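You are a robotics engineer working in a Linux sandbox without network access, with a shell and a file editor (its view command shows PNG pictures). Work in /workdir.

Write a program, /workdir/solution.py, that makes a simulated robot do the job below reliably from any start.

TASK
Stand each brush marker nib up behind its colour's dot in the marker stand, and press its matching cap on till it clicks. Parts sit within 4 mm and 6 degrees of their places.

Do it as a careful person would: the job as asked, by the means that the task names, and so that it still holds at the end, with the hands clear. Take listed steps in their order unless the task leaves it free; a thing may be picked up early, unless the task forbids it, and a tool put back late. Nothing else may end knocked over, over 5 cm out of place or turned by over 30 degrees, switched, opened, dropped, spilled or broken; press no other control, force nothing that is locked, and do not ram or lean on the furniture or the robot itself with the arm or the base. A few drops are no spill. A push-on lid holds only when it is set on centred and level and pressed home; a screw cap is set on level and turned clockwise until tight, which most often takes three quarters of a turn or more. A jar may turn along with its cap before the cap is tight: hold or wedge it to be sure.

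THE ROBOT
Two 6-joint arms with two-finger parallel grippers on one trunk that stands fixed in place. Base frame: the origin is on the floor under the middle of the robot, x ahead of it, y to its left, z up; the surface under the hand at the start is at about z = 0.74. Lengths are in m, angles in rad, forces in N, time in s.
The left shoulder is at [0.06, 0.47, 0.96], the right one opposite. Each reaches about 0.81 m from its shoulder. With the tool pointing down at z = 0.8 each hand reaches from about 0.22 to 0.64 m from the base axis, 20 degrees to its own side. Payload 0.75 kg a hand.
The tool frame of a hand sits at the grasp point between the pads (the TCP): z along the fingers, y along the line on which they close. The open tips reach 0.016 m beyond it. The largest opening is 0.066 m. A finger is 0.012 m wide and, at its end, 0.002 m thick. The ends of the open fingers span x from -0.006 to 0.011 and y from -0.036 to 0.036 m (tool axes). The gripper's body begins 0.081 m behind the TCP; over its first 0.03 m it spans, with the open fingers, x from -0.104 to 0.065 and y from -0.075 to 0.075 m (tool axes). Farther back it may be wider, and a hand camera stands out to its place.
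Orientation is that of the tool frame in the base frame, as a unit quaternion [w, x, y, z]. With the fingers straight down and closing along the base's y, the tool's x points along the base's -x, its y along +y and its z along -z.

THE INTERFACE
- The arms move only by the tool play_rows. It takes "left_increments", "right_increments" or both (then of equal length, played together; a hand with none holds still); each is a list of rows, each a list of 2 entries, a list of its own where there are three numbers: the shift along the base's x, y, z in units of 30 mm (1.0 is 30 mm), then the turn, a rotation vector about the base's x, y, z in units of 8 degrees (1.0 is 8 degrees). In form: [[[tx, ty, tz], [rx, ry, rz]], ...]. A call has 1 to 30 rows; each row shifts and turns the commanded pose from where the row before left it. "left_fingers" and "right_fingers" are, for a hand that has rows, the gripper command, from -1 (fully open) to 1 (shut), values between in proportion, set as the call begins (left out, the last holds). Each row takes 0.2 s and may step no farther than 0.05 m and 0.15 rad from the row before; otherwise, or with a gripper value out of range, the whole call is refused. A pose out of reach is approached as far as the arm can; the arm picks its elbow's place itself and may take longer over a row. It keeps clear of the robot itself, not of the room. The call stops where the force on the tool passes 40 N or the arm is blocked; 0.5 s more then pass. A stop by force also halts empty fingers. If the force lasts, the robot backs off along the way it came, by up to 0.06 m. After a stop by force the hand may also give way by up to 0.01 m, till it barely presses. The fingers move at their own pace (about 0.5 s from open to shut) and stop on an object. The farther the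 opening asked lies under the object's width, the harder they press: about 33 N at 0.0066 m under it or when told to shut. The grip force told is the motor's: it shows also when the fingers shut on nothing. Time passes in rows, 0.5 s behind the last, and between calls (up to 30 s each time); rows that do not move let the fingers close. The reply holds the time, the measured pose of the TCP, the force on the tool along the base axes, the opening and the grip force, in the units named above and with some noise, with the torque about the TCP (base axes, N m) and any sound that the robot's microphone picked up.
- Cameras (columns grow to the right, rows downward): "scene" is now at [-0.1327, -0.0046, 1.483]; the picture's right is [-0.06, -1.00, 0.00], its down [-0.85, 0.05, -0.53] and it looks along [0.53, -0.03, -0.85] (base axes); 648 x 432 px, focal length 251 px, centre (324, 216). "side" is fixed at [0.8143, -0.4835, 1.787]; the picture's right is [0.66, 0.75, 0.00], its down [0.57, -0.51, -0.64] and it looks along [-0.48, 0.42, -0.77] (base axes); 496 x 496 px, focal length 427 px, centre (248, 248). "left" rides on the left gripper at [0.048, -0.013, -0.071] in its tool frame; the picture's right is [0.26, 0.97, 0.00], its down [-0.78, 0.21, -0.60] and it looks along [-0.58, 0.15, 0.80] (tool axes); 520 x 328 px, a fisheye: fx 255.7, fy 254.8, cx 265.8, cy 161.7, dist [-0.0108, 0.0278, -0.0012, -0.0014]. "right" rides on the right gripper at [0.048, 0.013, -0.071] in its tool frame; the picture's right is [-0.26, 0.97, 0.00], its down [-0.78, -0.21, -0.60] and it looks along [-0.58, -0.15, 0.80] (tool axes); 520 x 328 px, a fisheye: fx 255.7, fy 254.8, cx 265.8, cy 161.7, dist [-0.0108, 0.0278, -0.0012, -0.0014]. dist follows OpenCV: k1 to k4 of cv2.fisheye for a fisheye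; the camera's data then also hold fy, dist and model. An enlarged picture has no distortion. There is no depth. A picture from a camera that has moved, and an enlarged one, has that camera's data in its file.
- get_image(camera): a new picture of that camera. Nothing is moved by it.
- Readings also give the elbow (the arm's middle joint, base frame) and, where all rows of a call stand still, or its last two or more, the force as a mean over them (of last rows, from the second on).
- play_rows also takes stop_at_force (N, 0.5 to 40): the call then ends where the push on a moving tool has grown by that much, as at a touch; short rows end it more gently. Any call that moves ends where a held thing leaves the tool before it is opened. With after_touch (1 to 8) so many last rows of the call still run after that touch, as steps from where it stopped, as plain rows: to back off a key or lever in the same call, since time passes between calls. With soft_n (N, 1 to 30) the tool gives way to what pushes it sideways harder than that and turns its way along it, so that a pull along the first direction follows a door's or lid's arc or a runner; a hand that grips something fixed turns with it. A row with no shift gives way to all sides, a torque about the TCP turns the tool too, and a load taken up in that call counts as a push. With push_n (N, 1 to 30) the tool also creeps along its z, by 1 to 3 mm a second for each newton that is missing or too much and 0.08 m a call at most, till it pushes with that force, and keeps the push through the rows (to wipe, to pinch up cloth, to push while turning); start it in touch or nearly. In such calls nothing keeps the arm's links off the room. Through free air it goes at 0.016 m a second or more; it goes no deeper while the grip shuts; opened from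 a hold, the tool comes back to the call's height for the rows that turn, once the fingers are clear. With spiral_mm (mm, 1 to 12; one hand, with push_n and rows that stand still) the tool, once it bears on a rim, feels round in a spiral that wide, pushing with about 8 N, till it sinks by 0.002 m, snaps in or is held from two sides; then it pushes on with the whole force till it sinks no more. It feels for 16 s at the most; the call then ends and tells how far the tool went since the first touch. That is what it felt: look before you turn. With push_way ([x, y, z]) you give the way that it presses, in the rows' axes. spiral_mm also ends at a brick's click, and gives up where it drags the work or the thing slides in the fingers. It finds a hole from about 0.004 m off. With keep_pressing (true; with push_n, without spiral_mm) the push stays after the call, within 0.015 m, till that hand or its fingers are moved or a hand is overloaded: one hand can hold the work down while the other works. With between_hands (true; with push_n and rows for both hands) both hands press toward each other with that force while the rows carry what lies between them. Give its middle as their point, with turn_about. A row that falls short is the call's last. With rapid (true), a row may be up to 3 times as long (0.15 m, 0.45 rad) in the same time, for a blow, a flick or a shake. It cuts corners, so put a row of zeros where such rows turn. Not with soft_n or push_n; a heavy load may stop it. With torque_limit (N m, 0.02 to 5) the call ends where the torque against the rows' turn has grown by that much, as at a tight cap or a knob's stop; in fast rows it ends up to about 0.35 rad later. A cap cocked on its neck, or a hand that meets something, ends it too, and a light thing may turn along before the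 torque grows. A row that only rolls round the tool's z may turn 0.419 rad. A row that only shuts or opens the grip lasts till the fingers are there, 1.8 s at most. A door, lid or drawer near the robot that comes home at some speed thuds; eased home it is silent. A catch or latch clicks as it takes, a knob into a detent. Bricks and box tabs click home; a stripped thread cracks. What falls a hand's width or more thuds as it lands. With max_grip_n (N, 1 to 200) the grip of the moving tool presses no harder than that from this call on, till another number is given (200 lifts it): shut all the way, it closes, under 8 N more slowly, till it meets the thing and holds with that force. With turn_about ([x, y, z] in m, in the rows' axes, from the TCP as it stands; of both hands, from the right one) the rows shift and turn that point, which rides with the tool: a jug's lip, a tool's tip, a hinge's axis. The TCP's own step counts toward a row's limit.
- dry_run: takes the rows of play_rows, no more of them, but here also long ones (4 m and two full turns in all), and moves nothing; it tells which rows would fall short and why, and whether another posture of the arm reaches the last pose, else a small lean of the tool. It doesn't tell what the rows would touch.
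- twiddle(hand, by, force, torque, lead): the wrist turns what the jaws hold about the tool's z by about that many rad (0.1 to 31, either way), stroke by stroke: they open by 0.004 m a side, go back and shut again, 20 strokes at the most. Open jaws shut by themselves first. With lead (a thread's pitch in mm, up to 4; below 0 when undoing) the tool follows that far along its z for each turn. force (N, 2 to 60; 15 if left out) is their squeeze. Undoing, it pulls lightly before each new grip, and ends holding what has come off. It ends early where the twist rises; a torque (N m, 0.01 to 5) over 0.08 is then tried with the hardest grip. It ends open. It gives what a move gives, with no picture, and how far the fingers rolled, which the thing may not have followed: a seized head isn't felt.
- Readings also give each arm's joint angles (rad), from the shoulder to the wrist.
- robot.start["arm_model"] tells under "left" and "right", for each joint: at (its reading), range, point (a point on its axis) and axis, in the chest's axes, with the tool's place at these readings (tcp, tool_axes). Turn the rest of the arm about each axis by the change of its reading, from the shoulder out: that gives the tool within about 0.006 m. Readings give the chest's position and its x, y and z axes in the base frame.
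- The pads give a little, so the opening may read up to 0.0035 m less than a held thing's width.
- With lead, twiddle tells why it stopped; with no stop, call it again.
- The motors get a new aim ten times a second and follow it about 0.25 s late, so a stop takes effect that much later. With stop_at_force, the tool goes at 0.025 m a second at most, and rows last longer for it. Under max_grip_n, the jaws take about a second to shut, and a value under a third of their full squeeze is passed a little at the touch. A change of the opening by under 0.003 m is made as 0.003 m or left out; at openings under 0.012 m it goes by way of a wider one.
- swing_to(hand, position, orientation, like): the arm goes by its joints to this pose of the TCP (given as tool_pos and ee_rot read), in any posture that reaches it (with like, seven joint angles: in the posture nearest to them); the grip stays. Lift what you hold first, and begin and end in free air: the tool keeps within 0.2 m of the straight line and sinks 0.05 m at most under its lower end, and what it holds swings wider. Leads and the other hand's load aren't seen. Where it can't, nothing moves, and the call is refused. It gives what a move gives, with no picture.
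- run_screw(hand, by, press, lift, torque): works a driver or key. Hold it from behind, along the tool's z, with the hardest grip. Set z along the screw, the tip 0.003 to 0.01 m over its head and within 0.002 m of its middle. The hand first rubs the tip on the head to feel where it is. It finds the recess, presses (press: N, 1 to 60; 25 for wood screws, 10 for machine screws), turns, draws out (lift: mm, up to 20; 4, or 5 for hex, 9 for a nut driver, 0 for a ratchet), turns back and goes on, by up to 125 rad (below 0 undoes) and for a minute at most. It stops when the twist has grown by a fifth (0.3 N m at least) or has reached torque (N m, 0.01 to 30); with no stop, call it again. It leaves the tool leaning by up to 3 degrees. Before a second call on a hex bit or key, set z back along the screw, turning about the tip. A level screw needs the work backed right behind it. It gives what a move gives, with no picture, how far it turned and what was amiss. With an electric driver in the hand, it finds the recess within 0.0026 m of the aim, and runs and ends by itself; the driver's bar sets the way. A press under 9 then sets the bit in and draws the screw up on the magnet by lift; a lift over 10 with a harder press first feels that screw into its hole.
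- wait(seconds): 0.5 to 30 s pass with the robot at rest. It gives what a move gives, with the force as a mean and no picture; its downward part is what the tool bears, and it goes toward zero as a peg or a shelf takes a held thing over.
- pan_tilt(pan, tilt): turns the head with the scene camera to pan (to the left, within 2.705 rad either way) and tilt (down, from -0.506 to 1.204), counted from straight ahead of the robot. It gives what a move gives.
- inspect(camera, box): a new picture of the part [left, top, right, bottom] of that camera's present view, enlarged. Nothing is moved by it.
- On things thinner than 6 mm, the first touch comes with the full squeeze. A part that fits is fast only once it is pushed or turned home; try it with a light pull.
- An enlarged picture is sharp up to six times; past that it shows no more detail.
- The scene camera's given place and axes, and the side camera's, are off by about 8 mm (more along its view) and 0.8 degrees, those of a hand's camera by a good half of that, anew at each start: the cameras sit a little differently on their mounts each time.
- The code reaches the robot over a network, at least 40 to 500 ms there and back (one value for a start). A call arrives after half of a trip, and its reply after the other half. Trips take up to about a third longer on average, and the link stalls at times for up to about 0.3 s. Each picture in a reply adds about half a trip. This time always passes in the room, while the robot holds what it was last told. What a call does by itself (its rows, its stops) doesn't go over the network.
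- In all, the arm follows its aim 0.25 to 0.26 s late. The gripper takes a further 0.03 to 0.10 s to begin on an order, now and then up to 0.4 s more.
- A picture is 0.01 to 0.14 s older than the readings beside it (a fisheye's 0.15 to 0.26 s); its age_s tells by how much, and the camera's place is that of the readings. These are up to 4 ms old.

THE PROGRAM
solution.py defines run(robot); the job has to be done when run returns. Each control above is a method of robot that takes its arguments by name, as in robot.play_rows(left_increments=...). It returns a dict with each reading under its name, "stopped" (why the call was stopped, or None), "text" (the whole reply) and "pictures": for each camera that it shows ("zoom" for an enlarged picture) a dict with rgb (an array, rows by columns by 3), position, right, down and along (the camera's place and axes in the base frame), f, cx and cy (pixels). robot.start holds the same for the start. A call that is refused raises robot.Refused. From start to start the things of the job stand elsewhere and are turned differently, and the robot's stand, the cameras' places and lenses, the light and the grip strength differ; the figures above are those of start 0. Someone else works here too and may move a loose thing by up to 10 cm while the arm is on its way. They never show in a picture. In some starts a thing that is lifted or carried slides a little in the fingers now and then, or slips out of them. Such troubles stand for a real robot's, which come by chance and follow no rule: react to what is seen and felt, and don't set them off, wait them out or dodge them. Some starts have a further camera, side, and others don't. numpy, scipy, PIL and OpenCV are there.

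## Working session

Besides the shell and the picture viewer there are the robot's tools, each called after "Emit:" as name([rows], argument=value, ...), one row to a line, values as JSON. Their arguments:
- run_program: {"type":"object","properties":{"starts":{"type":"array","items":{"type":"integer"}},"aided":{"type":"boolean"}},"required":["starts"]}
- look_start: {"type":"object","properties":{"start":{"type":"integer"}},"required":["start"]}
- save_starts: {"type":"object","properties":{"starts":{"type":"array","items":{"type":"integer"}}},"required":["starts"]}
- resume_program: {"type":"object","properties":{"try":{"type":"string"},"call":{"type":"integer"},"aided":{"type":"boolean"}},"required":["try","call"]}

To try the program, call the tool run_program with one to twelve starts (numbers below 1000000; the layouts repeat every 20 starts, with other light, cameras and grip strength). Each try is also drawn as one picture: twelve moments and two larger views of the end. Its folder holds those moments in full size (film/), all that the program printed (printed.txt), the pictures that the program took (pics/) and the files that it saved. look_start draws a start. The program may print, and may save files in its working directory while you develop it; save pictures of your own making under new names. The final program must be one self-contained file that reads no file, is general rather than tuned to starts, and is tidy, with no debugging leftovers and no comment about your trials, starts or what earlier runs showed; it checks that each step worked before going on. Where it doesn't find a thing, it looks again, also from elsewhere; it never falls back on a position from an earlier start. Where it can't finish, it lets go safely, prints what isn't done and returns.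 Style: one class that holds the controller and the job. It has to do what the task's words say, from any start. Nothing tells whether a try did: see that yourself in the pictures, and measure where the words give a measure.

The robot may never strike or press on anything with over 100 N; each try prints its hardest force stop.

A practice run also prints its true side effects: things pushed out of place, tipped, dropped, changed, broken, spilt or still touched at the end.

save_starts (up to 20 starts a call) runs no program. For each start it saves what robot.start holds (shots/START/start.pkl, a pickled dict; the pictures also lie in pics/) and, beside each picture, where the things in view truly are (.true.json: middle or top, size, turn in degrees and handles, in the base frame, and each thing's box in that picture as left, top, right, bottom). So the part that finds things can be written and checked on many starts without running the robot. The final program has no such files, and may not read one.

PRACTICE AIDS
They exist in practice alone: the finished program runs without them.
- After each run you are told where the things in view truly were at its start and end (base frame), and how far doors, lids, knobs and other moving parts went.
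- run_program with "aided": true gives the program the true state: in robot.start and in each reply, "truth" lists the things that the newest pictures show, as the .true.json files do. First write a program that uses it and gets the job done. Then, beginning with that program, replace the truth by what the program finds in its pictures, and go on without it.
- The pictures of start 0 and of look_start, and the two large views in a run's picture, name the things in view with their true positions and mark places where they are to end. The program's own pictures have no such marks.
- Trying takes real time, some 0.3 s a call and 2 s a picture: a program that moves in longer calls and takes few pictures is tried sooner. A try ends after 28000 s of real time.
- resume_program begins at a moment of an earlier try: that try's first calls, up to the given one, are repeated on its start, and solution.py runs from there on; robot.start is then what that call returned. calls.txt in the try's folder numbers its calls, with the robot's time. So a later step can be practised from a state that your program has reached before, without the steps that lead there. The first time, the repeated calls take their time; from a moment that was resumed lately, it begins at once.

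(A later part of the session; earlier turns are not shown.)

```bash
cd /workdir; cat runs/010_start0/log.txt
```

```text
misfit 0.9971685094499495 124
stock cpu 2.7655341990000006
yellow marker (array([ 7.7, 17.2, -6.8]), 0)
orange marker (array([  7.8, -16.7,  -5.9]), 0)
red marker (array([ 2.8, 15.7, -4.2]), 0)
pink marker (array([  2.6, -13.6,  -0.5]), 0)
purple marker (array([  6.6, -16.5,  -5.6]), 0)
blue marker (array([ 0.5, 14.9, -2.3]), 0)
teal marker (array([  7.2, -17. ,  -6.3]), 0)
green marker (array([ 0.8, 15.3, -1.9]), 0)
yellow cap (array([ 1.6,  0.4, -2.1]), 0)
orange cap (array([-0.6,  0.4,  0. ]), 1)
red cap (array([ 1.3, -0.8, -0.2]), 1)
pink cap (array([-0.3,  0.1,  0.4]), 1)
purple cap (array([-0.3,  0.4, -0.1]), 1)
blue cap (array([ 0.7, -0.6,  0.2]), 1)
teal cap (array([-1.1,  0.2,  0.4]), 1)
green cap (array([ 332.7, -207.3,  765.6]), 1)
124 PLAN red marker left lean 0 cam below s 92 side 0 cost 2.2  cpu 0.1
133  m7 red marker loose d [-1.5  1.1  5.8] turn 0.1 tilt 90.0 like [38] sh [61] doubt [0.2 0.5 0.7] err [0.4 3.  2.7] 90
135  settle [-0.2 -0.2 -0.3] 1s
138  settle [ 0.1 -0.9  0.1] 3s
142 lifted tcp [443.5 228.9 812.3] F [-0.1, 0.3, -3.1] gap 0.0 23.3 true [452.7 255.2 754.3] 90 [748.3 760.3] in hand [26.8  8.5 57.8]
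151 hover tcp [464.4  51.6 900.5] F [-1.1, 2.6, 2.8] gap 0.0 23.2 true [452.7 255.2 754.3] 90 [748.3 760.3] in hand [143.3 192.  -74.3]
151  m8 red marker held d [ 0. -0. -0.] turn 0.0 tilt 0.2 like [0 0 0] sh [0 0 0] doubt [9.8 3.8 3.1] err [  30.5 -214.2  115.2] 90
155  settle [ 0.1  0.4 -0.4] 4s
155 low tcp [464.8  51.6 893. ] F [0.8, -1.7, -1.4] gap 0.0 23.0 true [452.7 255.2 754.3] 90 [748.3 760.3] in hand [135.7 192.3 -73.6]
155  m9 red marker held d [-0.  0.  0.] turn 0.0 tilt 0.1 like [0 0 0] sh [0 0 0] doubt [9.8 3.7 3.1] err [  30.8 -214.1  107.6] 90
158  settle [-0.5 -0.5  0.4] 4s
158 low tcp [464.3  51.3 892.7] F [-2.0, 4.0, 2.5] gap 0.0 23.8 true [452.7 255.2 754.3] 90 [748.3 760.3] in hand [134.4 193.2 -74.1]
160 in [ 1.6  1.7 27.3] tcp [466.2  52.3 886.7] F [-1.3, 4.2, 2.3] gap 0.0 22.6 true [452.7 255.2 754.3] 90 [748.3 760.3] in hand [130.3 191.4 -72.5]
162 in [ 2.1 -0.5 20.8] tcp [466.6  50.5 880.2] F [-2.2, 3.6, 2.7] gap 0.0 23.7 true [452.7 255.2 754.3] 90 [748.3 760.3] in hand [123.  193.  -74.2]
164 in [0.7 0.7 9.5] tcp [465.1  51.6 868.9] F [-0.4, 1.5, 1.6] gap 0.0 23.5 true [452.7 255.2 754.3] 90 [748.3 760.3] in hand [112.3 191.7 -73.4]
165 open tcp [465.1  51.6 868.9] F [-1.1, 1.2, 2.5] gap 0.025 0.1 true [452.7 255.2 754.3] 90 [748.3 760.3] in hand [112.6 191.5 -73.4]
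178  m10 red marker home d [-0.  0.  0.] turn 0.0 tilt 0.0 like [0 0 0] sh [0 0 0] doubt [0.9 0.9 4. ] err [  30.6 -214.7   74. ] 90
in stand [-54.  12. -30.]
178 PLAN pink marker right lean 20 cam below s 92 side 0 cost 0.7  cpu 0.2
184  m17 pink marker loose d [-0.  -1.6  3. ] turn 0.0 tilt 89.9 like [49] sh [61] doubt [0.2 0.2 0.7] err [ 0.5 -1.   3.7] 90
187  settle [0.8 0.5 0.5] 3s
196  settle [1.2 0.  1.2] 9s
200 lifted tcp [ 394.8 -263.1  803.1] F [-0.8, -0.4, -2.7] gap 0.0127 33.1 true [ 395.7 -293.8  788.3] 90 [781.3 794.3] in hand [23.9  1.3 24.3]
206 hover tcp [483.5  -8.  902.4] F [-4.3, -1.7, 1.2] gap 0.0127 32.8 true [487.7   7.2 871.3] 0 [805.3 937.3] in hand [23.7 -0.9 25.5]
206  m18 pink marker held d [-3.2 -2.2  4.4] turn 0.1 tilt 0.1 like [65 89 48] sh [72 83 46] doubt [0.1 0.1 0.1] err [-0.1  0.6  0.1] 0
208  settle [-0.5  0.2 -0.6] 2s
208 low tcp [479.8 -11.1 892.6] F [0.6, 1.1, 1.7] gap 0.0127 33.4 true [483.7   3.2 861.3] 0 [795.3 927.3] in hand [24.2 -0.8 24.7]
208  m19 pink marker held d [ 0.8  0.  -0.4] turn 0.1 tilt 0.3 like [67 87 53] sh [66 80 45] doubt [0.1 0.1 0.1] err [-0.1  0.9 -0.2] 0
214  settle [ 0.2 -0.4 -1. ] 5s
214 low tcp [480.2 -11.5 891.7] F [2.4, 1.1, -0.8] gap 0.0127 32.7 true [484.7   3.2 860.3] 0 [794.3 927.3] in hand [24.3 -1.1 25. ]
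215 in [ 0.1  0.5 24.8] tcp [480.4 -10.  884.6] F [-3.5, -2.5, 1.3] gap 0.0127 33.2 true [484.7   4.2 853.3] 0 [787.3 919.3] in hand [24.2 -1.2 24.6]
217 in [-0.6 -0.2 17.5] tcp [480.1 -10.8 877.3] F [0.9, -0.3, 1.8] gap 0.0127 32.9 true [483.7   4.2 846.3] 0 [780.3 912.3] in hand [23.8 -0.3 25.1]
219 in [-1.2 -0.1  6.7] tcp [479.8 -10.4 866.5] F [-1.8, -3.0, 1.7] gap 0.0127 32.8 true [483.7   4.2 835.3] 0 [769.3 901.3] in hand [24.  -0.8 25. ]
221 open tcp [480.3 -10.2 867.6] F [-1.4, -0.7, 2.0] gap 0.0247 0.1 true [484.7   4.2 826.3] 0 [760.3 892.3] in hand [33.6 -1.4 28.2]
227  m20 pink marker home d [ 0.4 -0.3 -2.2] turn 0.4 tilt 0.4 like [38 51 47] sh [63 64 59] doubt [0.1 0.1 0.1] err [ 0.4  0.3 -0.2] 0
in stand [-18.4  11.6 -32.2]
227 PLAN red cap right lean 54 cam above s 24 side 310 cost 0.4  cpu 0.2
235  m25 red cap loose d [-0.5 -1.4 -3.4] turn 0.3 tilt 0.4 like [81] sh [65] doubt [0.2 0.1 0.7] err [ 0.1 -1.8 -2.7] 0
236  settle [-0.3 -0.1 -0.6] 1s
238  settle [0.5 0.6 0.4] 2s
242 lifted tcp [ 338.4 -368.2  810.2] F [2.5, -0.1, -1.7] gap 0.0143 33.4 true [ 333.7 -363.8  802.3] 0 [785.3 820.3] in hand [ 0.5 -0.7 10.1]
248 hover tcp [484.2  35.2 932. ] F [0.8, 0.5, 0.5] gap 0.0143 32.9 true [485.7  38.2 924.3] 1 [907.3 942.3] in hand [-2.1  1.2  8. ]
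248  m26 red cap held d [ 1.1  0.8 -3.7] turn 0.2 tilt 0.6 like [39 79  1] sh [35 46 48] doubt [0.2 0.1 0.1] err [-0.3  0.7  0.2] 1
252  settle [-0.4 -0.2  0.6] 4s
255 on [-0.4  1.2 21.2] tcp [481.8  38.  913.5] F [-2.5, -2.9, 0.4] gap 0.0143 32.9 true [482.7  42.2 907.3] 0 [889.3 924.3] in hand [-0.2  0.6  7.5]
256 on [ 1.7  2.2 22.1] tcp [483.6  38.9 914.3] F [1.4, 0.1, 1.9] gap 0.0143 32.7 true [484.7  43.2 907.3] 1 [889.3 925.3] in hand [-0.6  0.7  8.2]
258 on [ 1.   1.2 11.1] tcp [483.   37.9 903.4] F [0.4, -0.5, 0.2] gap 0.0143 33.0 true [483.7  42.2 896.3] 1 [878.3 913.3] in hand [-0.7  0.3  8.2]
260 on [1.3 1.3 5. ] tcp [483.3  38.1 897.2] F [-0.6, -0.4, 1.0] gap 0.0143 32.8 true [484.7  42.2 890.3] 1 [873.3 908.3] in hand [-0.7  1.1  8.1]
262 press 3 [ -2.3  -2.  -11. ] tcp [480.2  35.4 881.4] F [0.6, 1.3, 1.1] gap 0.0143 33.1 true [481.7  39.2 874.3] 1 [857.3 892.3] in hand [-0.8  1.3  8. ]
     defl [ 0.  -3.9  1.8 -5.1 -1.3  6.3] tau [ 2.7 -8.1 -6.8  1.9 -2.6 -0.1] []
264 press 6 [ -5.9  -6.4 -26. ] tcp [477.1  31.6 866.5] F [-4.3, -4.7, 0.5] gap 0.0143 32.8 true [477.7  35.2 859.3] 3 [841.3 877.3] in hand [-0.9  0.6  7.9]
     defl [ 0.  -5.7  3.6 -5.2 -5.6  7.6] tau [ 2.4  2.7 12.  -0.4 10.7 -0.2] []
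265 press 9 [ -8.7  -9.4 -38. ] tcp [474.7  29.1 854.5] F [-3.6, -2.7, 2.7] gap 0.0143 33.1 true [475.7  32.2 847.3] 4 [829.3 866.3] in hand [-1.1  1.1  7.7]
     defl [  0.   -8.6  14.4  -7.3 -10.9   7.9] tau [  6.9 -12.3   0.6   2.2   6.8   0. ] []
267 press 12 [ -8.5 -14.1 -48.1] tcp [475.   24.9 844.4] F [1.5, -1.1, 3.2] gap 0.0143 32.7 true [475.7  28.2 837.3] 6 [818.3 855.3] in hand [-0.8  0.8  7.7]
     defl [ 2.  -0.4  9.2 -3.4  1.7  8.2] tau [-11.  -20.9 -12.1  -1.2  -2.7  -0.8] []
269 press 15 [ -7.1 -20.9 -59.7] tcp [476.6  18.6 832.8] F [0.5, -1.7, 3.3] gap 0.0143 33.7 true [477.7  22.2 825.3] 7 [807.3 844.3] in hand [-0.5  1.3  8.3]
     defl [ 9.   2.7  9.  -2.5  7.4 10.5] tau [ -8.4 -20.2  -9.9  -1.   -0.7  -1. ] []
270 press 18 [ -6.2 -25.2 -66.7] tcp [477.7  14.6 825.9] F [5.9, 4.0, 4.8] gap 0.0143 33.2 true [477.7  18.2 818.3] 8 [800.3 837.3] in hand [-0.5  0.2  8.3]
     defl [14.   8.9 15.8 -5.6 10.1  8.9] tau [-10.7 -39.8 -33.9   1.1 -14.9  -1.1] []
272 press 21 [ -6.  -25.2 -69.1] tcp [477.9  14.7 823.5] F [4.3, 3.6, 9.5] gap 0.0143 33.1 true [477.7  18.2 815.3] 8 [797.3 834.3] in hand [-0.9  0.1  8.8]
     defl [ 14.   19.   26.6 -12.7  17.8  11.2] tau [ -4.5 -69.1 -48.2   6.3 -15.6  -1.3] []
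274 press 24 [ -6.8 -26.1 -74.9] tcp [477.3  13.9 817.7] F [8.9, 4.6, 14.1] gap 0.0143 33.0 true [477.7  17.2 810.3] 6 [792.3 828.3] in hand [-0.6  0.7  8. ]
     defl [ 14.   23.2  39.4 -17.8  21.5   9.5] tau [ -23.6 -105.5  -75.3    4.3  -27.4   -0.9] []
275 press 27 [ -6.5 -27.4 -75.1] tcp [477.6  12.7 817.5] F [7.9, 4.4, 18.8] gap 0.0143 33.3 true [477.7  16.2 810.3] 5 [792.3 828.3] in hand [-0.3  0.4  7.9]
     defl [ 16.   38.3  48.2 -24.9  23.2  13.8] tau [ -19.  -133.7  -89.2    8.6  -27.4   -1.1] []
282 open tcp [481.1  35.1 874.6] F [3.1, 3.4, -1.8] gap 0.0252 0.0 true [494.7  44.2 799.3] 88 [789.3 810.3] in hand [-34.6  14.3  67.3]
290  m27 red cap home d [0. 0. 0.] turn 0.0 tilt 0.0 like [0 0 0] sh [0 0 0] doubt [3. 3. 4.] err [-11.4  -3.7  85.5] 88
290 PLAN pink cap left lean 70 cam above s 24 side 270 cost 0.8  cpu 0.2
296  m32 pink cap loose d [ 2.   0.9 -1.9] turn 0.1 tilt 0.1 like [93] sh [93] doubt [0.1 0.1 0.7] err [ 1.5  1.  -1.4] 0
297  settle [-0.6  0.  -0.2] 1s
299  settle [-0.7  0.1 -0.3] 2s
303 lifted tcp [320.8 273.  811.9] F [-0.6, 0.2, -2.5] gap 0.0143 33.0 true [321.7 276.2 802.3] 0 [784.3 819.3] in hand [-0.3  0.9 10.1]
313 hover tcp [484.8   8.9 926.3] F [-4.4, 3.9, -1.3] gap 0.0143 32.7 true [484.7   5.2 917.3] 0 [900.3 935.3] in hand [0.3 1.1 9.6]
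313  m33 pink cap held d [-0.5 -1.7 -0.4] turn 1.4 tilt 1.4 like [32 64 75] sh [27 22 46] doubt [0.1 0.1 0.1] err [ 0.8  1.5 -2.4] 0
316  settle [0.5 0.4 0.6] 3s
318 on [-0.3 -1.6 23.2] tcp [483.2   5.4 917.1] F [2.1, -1.1, 0.9] gap 0.0143 32.7 true [483.7   1.2 907.3] 2 [889.3 925.3] in hand [ 0.2  0.6 10.6]
321 on [-1.2  1.2 10. ] tcp [482.4   7.9 903.9] F [-4.8, 4.5, -0.9] gap 0.0143 32.8 true [483.7   4.2 895.3] 2 [877.3 912.3] in hand [ 0.5 -0.3  9.4]
322 on [ 0.9 -0.4  8. ] tcp [484.3   6.5 901.9] F [1.6, -1.3, 1.5] gap 0.0143 32.7 true [484.7   2.2 893.3] 2 [875.3 911.3] in hand [0.7 0.7 9.6]
323 on [0.3 0.7 0.6] tcp [483.7   7.4 894.5] F [-1.4, 1.5, 1.1] gap 0.0143 32.7 true [484.7   3.2 886.3] 2 [868.3 903.3] in hand [1.  0.2 9.2]
326 press 3 [-0.1  0.2 -0.8] tcp [483.3   7.  893.1] F [1.6, -1.0, 7.1] gap 0.0143 32.9 true [483.7   3.2 884.3] 2 [866.3 901.3] in hand [0.3 0.7 9.6]
     defl [ 0.  11.5  9.3  6.6  4.6 -9.1] tau [  3.6 -45.3 -29.   -1.4  -7.4  -0.4] []
327 press 6 [-0.7  0.2 -0.9] tcp [482.8   7.  893.1] F [0.5, 0.0, 12.7] gap 0.0143 33.0 true [483.7   3.2 883.3] 2 [866.3 901.3] in hand [ 0.1  0.1 10.5]
     defl [  0.   26.   17.7  12.3   7.2 -12.2] tau [  1.6 -79.2 -45.7  -3.6  -7.5   0.5] []
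329   ! {'heard': 'snap'}
329 press 9 [-0.5  0.8 -2.7] tcp [483.    7.6 891.2] F [3.5, -3.3, 18.4] gap 0.0143 32.9 true [483.7   3.2 882.3] 1 [865.3 900.3] in hand [0.9 0.5 9.9]
     defl [ -0.   43.5  14.   13.9  22.7 -12.2] tau [   2.1 -118.2  -76.3   -5.8  -19.6    0.2] []
331 press 12 [-0.9  0.9 -2.3] tcp [482.7   7.6 891.6] F [-3.2, 3.7, 21.6] gap 0.0143 33.1 true [482.7   4.2 882.3] 0 [865.3 900.3] in hand [-0.3  0.9  9.8]
     defl [ -0.   53.   34.3  17.5  14.3 -12.3] tau [   1.1 -133.   -68.    -6.3   -4.8   -0.3] []
332 press 15 [-1.9  2.5 -6.2] tcp [481.8   8.9 887.8] F [2.5, -2.1, 24.8] gap 0.0146 33.5 true [482.7   5.2 882.3] 1 [865.3 900.3] in hand [1.6 0.1 6.5]
     defl [  0.   64.5  37.6  19.2  17.9 -14.4] tau [   2.6 -158.   -96.3   -7.4  -20.9    0.3] []
334 press 18 [ -4.2   5.6 -18. ] tcp [479.9  11.6 876. ] F [2.5, -3.2, 25.9] gap 0.0146 33.2 true [480.7   8.2 882.3] 3 [864.3 900.3] in hand [ 5.4  0.1 -4.8]
     defl [  0.   66.   36.   19.8  22.5 -16.5] tau [  -1.8 -165.1 -100.9   -8.8  -22.     0.2] []
336 press 21 [ -4.2   9.3 -27.8] tcp [480.2  14.8 866.3] F [-0.5, 1.3, 25.5] gap 0.0122 32.9 true [481.7   9.2 882.3] 3 [865.3 900.3] in hand [ 10.6   0.2 -13.4]
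     defl [ -3.   65.5  44.3  19.4  23.1 -16.6] tau [   3.8 -160.6  -89.4   -6.2  -14.1    0. ] []
337 press 24 [ -4.3  10.7 -30.3] tcp [480.2  15.9 863.8] F [-2.6, 3.1, 28.3] gap 0.012 32.7 true [481.7  10.2 882.3] 4 [864.3 900.3] in hand [ 11.3   0.2 -15.8]
     defl [ -3.   73.9  57.6  18.1  20.7 -16.6] tau [   1.1 -176.4  -93.5   -7.3  -11.     0.8] []
339 press 27 [ -6.6  18.5 -51.6] tcp [478.5  22.8 842.5] F [4.4, -2.9, 23.4] gap 0.012 33.6 true [481.7  10.2 882.3] 4 [864.3 900.3] in hand [ 23.6   1.3 -34.7]
     defl [ -7.   67.4  41.   14.7  36.2 -14.7] tau [   8.4 -154.2  -96.4   -5.8  -24.5   -0.2] []
345 open tcp [484.4  11.  876.1] F [2.8, -2.0, -2.2] gap 0.0252 0.0 true [482.7   3.2 883.3] 0 [865.3 900.3] in hand [ 9.1  3.7 -4.3]
353  m34 pink cap home d [-0.3  0.1  0.6] turn 0.2 tilt 0.2 like [65 76 75] sh [67 75 72] doubt [0.1 0.2 0.1] err [ 1.7  0.7 -0.1] 0
```

```bash
cd /workdir && ls dev dev/p && wc -l dev/p/*.py dev/dbg.py dev/x4.py dev/lib.py && cat dev/mk.sh && cat dev/p/0*.py dev/p/10_geom.py dev/p/15_body.py
```

```text
dev:
base0.py
dbg.py
lib.py
mk.sh
mont.py
p
u.py
v0.py
x1.py
x2.py
x3.py
x4.py

dev/p:
10_geom.py
15_body.py
20_vision.py
25_mat.py
27_cal.py
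30_things.py
40_ctrl.py
50_find.py
60_plan.py
70_act.py
  123 dev/p/10_geom.py
   70 dev/p/15_body.py
  187 dev/p/20_vision.py
   18 dev/p/25_mat.py
   33 dev/p/27_cal.py
  185 dev/p/30_things.py
  243 dev/p/40_ctrl.py
  100 dev/p/50_find.py
   68 dev/p/60_plan.py
   26 dev/p/70_act.py
   32 dev/dbg.py
   32 dev/x4.py
   30 dev/lib.py
 1147 total
#!/bin/bash
cd /workdir; cat dev/p/*.py "$@" > solution.py; python3 -m py_compile solution.py && wc -l solution.py
"""Stand eight brush markers nib up in their stand and press their caps on."""
from types import SimpleNamespace as Record

import cv2
import numpy as np
from numpy.linalg import inv, norm
from scipy.optimize import least_squares
from scipy.sparse.csgraph import dijkstra
from scipy.spatial.transform import Rotation

# ---------------------------------------------------------------- poses (4 x 4 matrices)

X, Y, Z = np.eye(3)


def unit(v):
    return v / np.maximum(norm(v, axis=-1, keepdims=True), 1e-12)


def dot(a, b):
    return (a * b).sum(-1)


def pose(place=(0, 0, 0), axes=np.eye(3)):
    place = np.asarray(place, float)
    out = np.zeros(np.broadcast_shapes(place.shape[:-1], axes.shape[:-2]) + (4, 4))
    out[..., :3, :3], out[..., :3, 3], out[..., 3, 3] = axes, place, 1
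    return out


def turned(vector):
    axes = Rotation.from_rotvec(vector.reshape(-1, 3).copy()).as_matrix()
    return pose(axes=axes.reshape(vector.shape + (3,)))


def spin(axis, angle):
    return turned(np.multiply.outer(angle, axis))


def slide(axis, length):
    return pose(np.multiply.outer(length, axis))


def twisted(twist):
    return pose(twist[..., :3]) @ turned(twist[..., 3:6])


def twist_of(frame):
    return np.concatenate([origin(frame), Rotation.from_matrix(frame[..., :3, :3]).as_rotvec()], -1)


def origin(frame):
    return frame[..., :3, 3]


def axis_of(frame):
    return frame[..., :3, 2]


def placed(frame, points):
    """Points (n, 3) of a frame, or one point, in the frame's parent."""
    if np.ndim(points) == 1:
        return frame[..., :3, :3] @ points + origin(frame)
    return points @ np.swapaxes(frame[..., :3, :3], -1, -2) + origin(frame)[..., None, :]


def pointing(place, z, toward_x):
    """The frame with this z whose x lies nearest to a given direction."""
    z = unit(z)
    y = unit(np.cross(z, toward_x))
    return pose(place, np.stack(np.broadcast_arrays(np.cross(y, z), y, z), -1))


def grid(*values):
    return [v.ravel() for v in np.meshgrid(*values, indexing='ij')]


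# ---------------------------------------------------------------- the arms

SIDE = {'left': 1, 'right': -1}
OTHER = {'left': 'right', 'right': 'left'}
UPPER_ARM, ELBOW_BEND, FOREARM, HAND = 0.30585, 0.19595, 0.3, 0.1997


def shoulder(hand):
    return np.array([0.06, 0.47 * SIDE[hand], 0.96])


def links(hand, q):
    """Frames of the elbow, the wrist and the tool."""
    upper = pose(shoulder(hand)) @ spin(Z, q[..., 0]) @ spin(Y, q[..., 1] + ELBOW_BEND)
    elbow = upper @ slide(Z, UPPER_ARM) @ spin(Y, q[..., 2] - ELBOW_BEND)
    wrist = elbow @ slide(Z, FOREARM) @ spin(Z, q[..., 3]) @ spin(Y, q[..., 4])
    return elbow, wrist, wrist @ slide(Z, HAND) @ spin(Z, q[..., 5])


def forward(hand, q):
    return links(hand, q)[2]


def inverse(hand, tool):
    """Joint angles for tool poses; a pose out of reach gets a straight elbow."""
    wrist = origin(tool) - HAND * axis_of(tool) - shoulder(hand)
    cosine = (dot(wrist, wrist) - UPPER_ARM ** 2 - FOREARM ** 2) / (2 * UPPER_ARM * FOREARM)
    bend = np.arccos(np.clip(cosine, -1, 1))
    waist = np.arctan2(wrist[..., 1], wrist[..., 0])
    lean = (np.arctan2(norm(wrist[..., :2], axis=-1), wrist[..., 2])
            - np.arctan2(FOREARM * np.sin(bend), UPPER_ARM + FOREARM * np.cos(bend)))
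    m = spin(Y, -lean - bend) @ spin(Z, -waist) @ tool
    return np.stack([waist, lean - ELBOW_BEND, bend + ELBOW_BEND,
                     np.arctan2(m[..., 1, 2], m[..., 0, 2]), np.arccos(np.clip(m[..., 2, 2], -1, 1)),
                     np.arctan2(m[..., 2, 1], -m[..., 2, 0])], -1)


def steps_between(a, b):
    """Shift and turn from pose a to pose b, both in the base's axes."""
    return np.concatenate([origin(b) - origin(a), twist_of(b @ inv(a))[..., 3:]], -1)


def jacobian(hand, q, point=np.eye(4)):
    return steps_between(forward(hand, q) @ point, forward(hand, q + 1e-6 * np.eye(6)) @ point).T / 1e-6


JOINT_LOW = np.array([-2.0, -1.6, 0.45, -2.9, 0.22, -2.9])
JOINT_HIGH = np.array([2.0, 1.17, 2.75, 2.9, 2.08, 2.9])
JOINT_LAG = np.array([0.005, 0.012, 0.009, 0.003, 0.004, 0.005])    # how far friction keeps a joint behind
JOINT_SAG = np.array([0, 0.04, 0.035, 0.11, 0.07, 0])               # sag for each metre of the hand's lever
WIDEST = 0.066

# Balls (x, y, z, radius) that fill the gripper, in tool axes; a finger's y counts from its pad.
FINGER_BALLS = np.array([(0.002 + x * s, y, z, r) for s in (-1, 1) for x, y, z, r in (
    (0.003, 0.002, 0.013, 0.003), (0.004, 0.003, 0.003, 0.005), (0.007, 0.006, -0.010, 0.007),
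    (0.010, 0.011, -0.027, 0.009), (0.013, 0.016, -0.047, 0.013), (0.011, 0.022, -0.068, 0.017),
    (0.009, 0.025, -0.089, 0.019))])
BODY_BALLS = np.array([(x, y * s, z, r) for x, y, z, r in (
    (-0.002, 0.036, -0.092, 0.028), (-0.005, 0, -0.100, 0.036), (-0.008, 0, -0.130, 0.037),
    (0, 0, -0.165, 0.038), (0, 0, -0.200, 0.042), (-0.055, 0, -0.126, 0.021),
    (-0.079, 0.009, -0.121, 0.022), (-0.097, 0.011, -0.111, 0.020), (0.051, 0.013, -0.080, 0.015))
    for s in ((-1, 1) if y else (1,))])


def gripper_balls(gap):
    finger = FINGER_BALLS + [0, gap / 2, 0, 0]
    return np.concatenate([finger, finger * [1, -1, 1, 1], BODY_BALLS])


def box_distance(points, middle, half):
    beyond = abs(points - middle) - half
    return norm(np.maximum(beyond, 0), axis=-1) + np.minimum(beyond.max(-1), 0)


def rod_distance(points, start, end):
    along = np.clip((points - start) @ (end - start) / dot(end - start, end - start), 0, 1)
    return norm(points - start - along[..., None] * (end - start), axis=-1)


def joint_room(q):
    """How far a posture is from the nearest joint limit; negative beyond it."""
    return np.minimum(q - JOINT_LOW, JOINT_HIGH - q).min(-1)


def lifted(hand, q):
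    """The aim at which the joints, sagging under the arm's weight, come to rest at q."""
    heights = placed(forward(hand, q[..., None, :] + 1e-6 * np.eye(7, 6, -1)), -0.12 * Z)[..., 2]
    return q + JOINT_SAG * (heights[..., 1:] - heights[..., :1]) / 1e-6


def subdivided(hand, corners, shift, turn):
    """Postures along straight joint moves, so close that the tool steps no farther than told."""
    path = []
    for a, b in zip(corners, corners[1:]):
        tools = forward(hand, np.linspace(a, b, 13))
        sizes = norm(steps_between(tools[:-1], tools[1:]).reshape(-1, 2, 3), axis=-1) / [shift, turn]
        path.append(np.linspace(a, b, int(max(12 * sizes.max(), abs(b - a).max() / (1.5 * turn))) + 2)[1:])
    return np.concatenate(path)


def spread_out(postures, count):
    """A few postures that differ as much as can be."""
    scaled, chosen = postures / postures.std(0), [0]
    while len(chosen) < count:
        chosen.append(norm(scaled[:, None] - scaled[chosen], axis=-1).min(1).argmax())
    return postures[chosen]


def tour(start, postures):
    """The postures in an order that always goes to the nearest one next."""
    left = list(postures)
    while left:
        start = left.pop(int(norm(np.array(left) - start, axis=1).argmin()))
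        yield start

cat: 'dev/p/0*.py': No such file or directory
```

```bash
cd /workdir && cat dev/p/20_vision.py dev/p/25_mat.py dev/p/27_cal.py
```

```text
# ---------------------------------------------------------------- pictures

COLOURS = ('yellow', 'orange', 'red', 'pink', 'purple', 'blue', 'teal', 'green')
WOOD, GREY, DARK = 8, 9, 10
# For each colour: its range of hue and its range of saturation.
PAINT = ((41, 70, .62, 1), (14, 36, .72, 1), (345, 372, .6, 1), (305, 348, .25, .62),
         (252, 295, .42, 1), (210, 248, .55, 1), (168, 200, .55, 1), (95, 150, .42, 1))


def classify(rgb):
    hue, saturation, value = cv2.split(cv2.cvtColor(rgb, cv2.COLOR_RGB2HSV))
    labels = np.full(hue.shape, GREY, np.uint8)
    labels[(hue > 10) & (hue < 50) & (saturation > 0.25)] = WOOD
    for colour, (first, last, low, high) in enumerate(PAINT):
        labels[((hue - first) % 360 < last - first) & (saturation > low) & (saturation <= high)] = colour
    labels[value < 22] = DARK
    return labels


def camera_frame(picture):
    axes = np.column_stack([picture['right'], picture['down'], picture['along']])
    return pose(picture['position'], Rotation.from_matrix(axes).as_matrix())


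def make_view(picture, frame, balance):
    rgb = cv2.GaussianBlur(np.asarray(picture['rgb'], np.float32), (0, 0), 0.8) * np.float32(balance)
    return Record(rgb=rgb, labels=classify(rgb), frame=frame, focal=picture['f'],
                  centre=np.array([picture['cx'], picture['cy']]) - 0.5)


def project(view, points):
    local = (points - origin(view.frame)) @ view.frame[:3, :3]
    return local[..., :2] / np.maximum(local[..., 2:], 1e-3) * view.focal + view.centre


def rays(view, pixels):
    flat = (pixels - view.centre) / view.focal
    return unit(np.concatenate([flat, np.ones_like(flat[..., :1])], -1) @ view.frame[:3, :3].T)


def on_level(view, pixels, height):
    eye, ray = origin(view.frame), rays(view, pixels)
    return eye + ray * (height - eye[2]) / np.minimum(ray[..., 2:], -1e-3)


def inside(view, pixels, margin=0):
    return ((pixels >= margin) & (pixels <= np.array(view.labels.shape[::-1]) - 1 - margin)).all(-1)


def sample(image, pixels):
    return cv2.remap(image, np.float32(pixels), None, cv2.INTER_LINEAR, borderMode=cv2.BORDER_REPLICATE)


def find_edges(view, pixels, normals, reach, test):
    """Along each normal, the offset of the best edge whose two sides pass the test."""
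    lines = pixels[:, None] + normals[:, None] * np.arange(-reach - 4, reach + 5)[:, None]
    rgb, seen = sample(view.rgb, lines), inside(view, lines)
    labels = classify(rgb)
    good = test(labels[:, 1:-7], labels[:, 7:-1], rgb[:, 1:-7], rgb[:, 7:-1]) & seen[:, 1:-7] & seen[:, 7:-1]
    score = norm(rgb[:, 5:-3] - rgb[:, 3:-5], axis=-1) * good / (1 + np.linspace(-1, 1, 2 * reach + 1) ** 2)
    best = score.argmax(1)
    ramp = rgb[np.arange(len(best))[:, None], best[:, None] + np.arange(1, 8)]
    rise = ramp[:, -1] - ramp[:, 0]
    fraction = 3.5 - dot((ramp - ramp[:, :1]).sum(1), rise) / np.maximum(dot(rise, rise), 1)
    return best - reach + fraction, (score.max(1) > 4) & (abs(fraction) < 1) & (norm(rise, axis=1) > 18)


def guess(frame, pivot, shift, turn, roll=0.0):
    """A pose with its doubt: shifts along and turns about a pivot's axes, and a roll about its own z."""
    spread = np.r_[shift * np.ones(3), turn * np.ones(3), roll]
    return Record(frame=frame, pivot=pivot, spread=spread)


def varied(prior, x):
    x = x * prior.spread
    return prior.pivot @ twisted(x) @ (inv(prior.pivot) @ prior.frame) @ spin(Z, x[..., 6])


def solve(prior, x, marks, scale):
    """Robust least squares that lays model points on their marks; gives x and its covariance."""
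    for _ in range(6):
        frames = varied(prior, x + 1e-4 * np.eye(8, 7, -1))
        errors = np.concatenate([np.zeros((8, 0))] + [
            dot(project(m.view, placed(frames, m.points)) - m.pixels, m.normals) / m.noise for m in marks], 1)
        slope = (errors[1:] - errors[0]) / 1e-4
        weighted = slope / (1 + (errors[0] / scale) ** 2)
        covariance = inv(weighted @ slope.T + np.eye(7))
        x = x - covariance @ (weighted @ errors[0] + x)
    return x, covariance, errors[0]


# ---------------------------------------------------------------- the stand

STAND = np.array([0.155, 0.045, 0.044])          # half length, half width, height
DOTS = np.array([[(i - 3.5) * 0.036, -0.024, 0.0002] for i in range(8)])
HOLES = DOTS * X + 0.012 * Y
HOLE_DEPTH = 0.03
HOLE_RIM, STRIP_EDGE, TOP_EDGE = 8, 9, 10


def stand_outline():
    """Edge points on the stand's top with their outward normals and kinds (0 to 7: the dots)."""
    ring = placed(spin(Z, np.arange(12) * np.pi / 6), X)
    parts = [(DOTS[i] + 0.01 * ring, ring, i) for i in range(8)]
    parts += [(hole - 0.0018 * Z + 0.0076 * ring, ring, HOLE_RIM) for hole in HOLES]
    for middle, length, width, kind in ((DOTS.mean(0), 0.15, 0.0131, STRIP_EDGE), (0, *STAND[:2], TOP_EDGE)):
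        for out, along, count in ((width * Y, length * X, 24), (length * X, width * Y, 6)):
            for sign in (-1, 1):
                line = middle + sign * out + np.linspace(-along, along, count + 2)[1:-1]
                parts.append((line, np.tile(sign * unit(out), (count, 1)), kind))
    return (np.concatenate([p[0] for p in parts]), np.concatenate([p[1] for p in parts]),
            np.concatenate([np.full(len(p[0]), p[2]) for p in parts]))


STAND_OUTLINE = stand_outline()


def stand_marks(view, stand, reach):
    points, outward, kinds = STAND_OUTLINE
    eye = placed(inv(stand), origin(view.frame)) - points
    pixels = project(view, placed(stand, points))
    along = project(view, placed(stand, points + 1e-3 * np.cross(Z, outward))) - pixels
    normals = unit(along[:, ::-1] * [-1, 1])
    facing = dot(eye, outward) / eye[:, 2]
    kind = kinds[:, None]

    def test(inner, outer, inner_rgb, outer_rgb):
        inner_light, outer_light = inner_rgb.max(-1), outer_rgb.max(-1)
        return np.select(
            [kind == HOLE_RIM, kind == STRIP_EDGE, kind == TOP_EDGE],
            [(outer == WOOD) & (inner_light < 0.6 * outer_light) & (inner_rgb[..., 0] > inner_rgb[..., 2] + 2)
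             & ((inner >= WOOD) | (inner == 1)),
             (inner == GREY) & (outer == WOOD) & (inner_rgb.min(-1) > 0.8 * outer_light),
             (inner == WOOD) & (outer == GREY) & (outer_light > 55)],
            (inner == kind) & (outer == GREY) & (outer_rgb.min(-1) > np.maximum(0.62 * inner_light, 80)))

    offsets, found = find_edges(view, pixels, normals, reach, test)
    found &= np.select([kinds == HOLE_RIM, kinds == TOP_EDGE], [facing < 0.6, facing < 0], True)
    return Record(view=view, points=points[found], pixels=(pixels + normals * offsets[:, None])[found],
                  normals=normals[found], noise=0.4)


def dot_blobs(view):
    """Colours and pixels of the round patches that lie on white."""
    found = []
    for colour in range(8):
        count, blobs, stats, middles = cv2.connectedComponentsWithStats(np.uint8(view.labels == colour))
        for i in range(1, count):
            left, top, width, height, area = stats[i]
            if area < 10 or not inside(view, np.array([[left, top], [left + width, top + height]]), 1).all():
                continue
            window = np.s_[max(top - 4, 0):top + height + 4, max(left - 4, 0):left + width + 4]
            blob, rgb = np.uint8(blobs[window] == i), view.rgb[window]
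            ring = cv2.dilate(blob, np.ones((7, 7))) > cv2.dilate(blob, np.ones((3, 3)))
            if (rgb[ring].min(-1) > 0.6 * rgb[blob > 0].max(-1).mean()).mean() > 0.4:
                found.append((colour, *middles[i]))
    found = np.array(found).reshape(-1, 3)
    return found[:, 0].astype(int), found[:, 1:]


def spot_stand(view, height):
    """The stand's rough pose from its row of dots, with these dots as marks."""
    colours, pixels = dot_blobs(view)
    places, best = on_level(view, pixels, height), []
    for a, b in zip(*np.nonzero(colours[:, None] < colours)):
        pitch = (places[b] - places[a]) / (colours[b] - colours[a])
        if 0.029 < norm(pitch) < 0.045:
            miss = norm(places - places[a] - np.outer(colours - colours[a], pitch), axis=1)
            agreed = np.nonzero(miss < 0.007)[0]
            if len(set(colours[agreed])) > len(set(colours[best])):
                best, frame = agreed, pointing(places[a], Z, pitch) @ pose(-DOTS[colours[a]])
    if len(set(colours[best])) < 3:
        return None
    return Record(frame=frame, view=view, points=DOTS[colours[best]].repeat(2, 0), noise=1.0,
                  pixels=pixels[best].repeat(2, 0), normals=np.tile(np.eye(2), (len(best), 1)))


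def fit_stand(view, prior, dots=None):
    """The stand's pose as this view shows it, or None where too little of it is seen."""
    x = solve(prior, np.zeros(7), [dots], 50)[0] if dots else np.zeros(7)
    for reach in (12, 7, 4, 3):
        x, covariance, errors = solve(prior, x, [stand_marks(view, varied(prior, x), reach)], reach / 2)
    if (abs(errors) < 2).sum() < 40 or np.median(abs(errors)) > 1.2:
        return None
    return Record(frame=varied(prior, x), covariance=(covariance * np.outer(prior.spread, prior.spread))[:6, :6])


def find_mat(view, stand):
    """Frame and half size of the mat: the patch that has the tint seen round the stand."""
    cell, size = 0.004, (200, 360)
    corner = origin(stand) - [0.4, 0.72, STAND[2]]
    points = corner + np.stack([*np.indices(size), np.zeros(size)], -1) * cell
    rgb = np.log(cv2.GaussianBlur(sample(view.rgb, project(view, points)), (0, 0), 1) + 1)
    tint = rgb[..., 1] - rgb[..., 0]
    distance = box_distance(placed(inv(stand), points), 0, STAND)
    ring = (distance > 0.02) & (distance < 0.08)
    alike = (abs(tint - np.median(tint[ring])) < 0.07) & (abs(rgb - np.median(rgb[ring], 0)).max(-1) < 0.6)
    patches = cv2.connectedComponents(cv2.morphologyEx(np.uint8(alike), cv2.MORPH_OPEN, np.ones((4, 4))))[1]
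    beside = np.isin(patches, patches[distance < 0.03]) & (patches > 0)
    middle, sides, angle = cv2.minAreaRect(np.float32(np.argwhere(beside)))
    quarters = round(angle / 90)
    frame = pose(corner + np.r_[middle, 0] * cell) @ spin(Z, np.radians(angle - 90 * quarters))
    return frame, np.roll(sides, quarters) * cell / 2


def adjust(shots, mounts, stand):
    """The stand's pose and each arm's errors (base, joints, camera) that best explain the shots."""
    per_arm = np.r_[0.004, 0.004, 0.002, 0.005, 0.005, 0.001, 0.03, 0.012, 0.012, 0.08, 0.03, 0.06,
                    0.004, 0.004, 0.006, 0.008, 0.008, 0.008]
    spread = np.r_[0.03, 0.03, 0.01, 0.1, per_arm, per_arm]

    def weight(hand, shot):
        axes = (forward(hand, shot.q) @ mounts[hand])[:3, :3]
        jitter = 0.0006 * np.kron(np.eye(2), axes.T) @ jacobian(hand, shot.q, mounts[hand])
        return inv(np.linalg.cholesky(jitter @ jitter.T + 2 * shot.covariance + 1e-8 * np.eye(6)))

    data = {hand: [np.array(column) for column in zip(*[(s.q, inv(s.seen), weight(hand, s)) for s in shots[hand]])]
            for hand in SIDE}

    def unpack(x):
        x = x * spread
        return stand @ pose(x[:3]) @ spin(Z, x[3]), {
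            hand: (pose(shoulder(hand)) @ twisted(base) @ pose(-shoulder(hand)), offsets, twisted(camera))
            for hand, (base, offsets, camera) in zip(SIDE, x[4:].reshape(2, 3, 6))}

    def misfits(x):
        frame, errors = unpack(x)
        out = [x]
        for hand, (q, eyes, weights) in data.items():
            base, offsets, fix = errors[hand]
            miss = twist_of(inv(base @ forward(hand, q + offsets) @ mounts[hand] @ fix) @ frame @ eyes)
            out.append((weights @ miss[..., None]).ravel())
        return np.concatenate(out)

    result = least_squares(misfits, least_squares(misfits, 0 * spread).x, loss='cauchy', f_scale=3)
    return *unpack(result.x), np.percentile(abs(result.fun[len(spread):]), 80)
```

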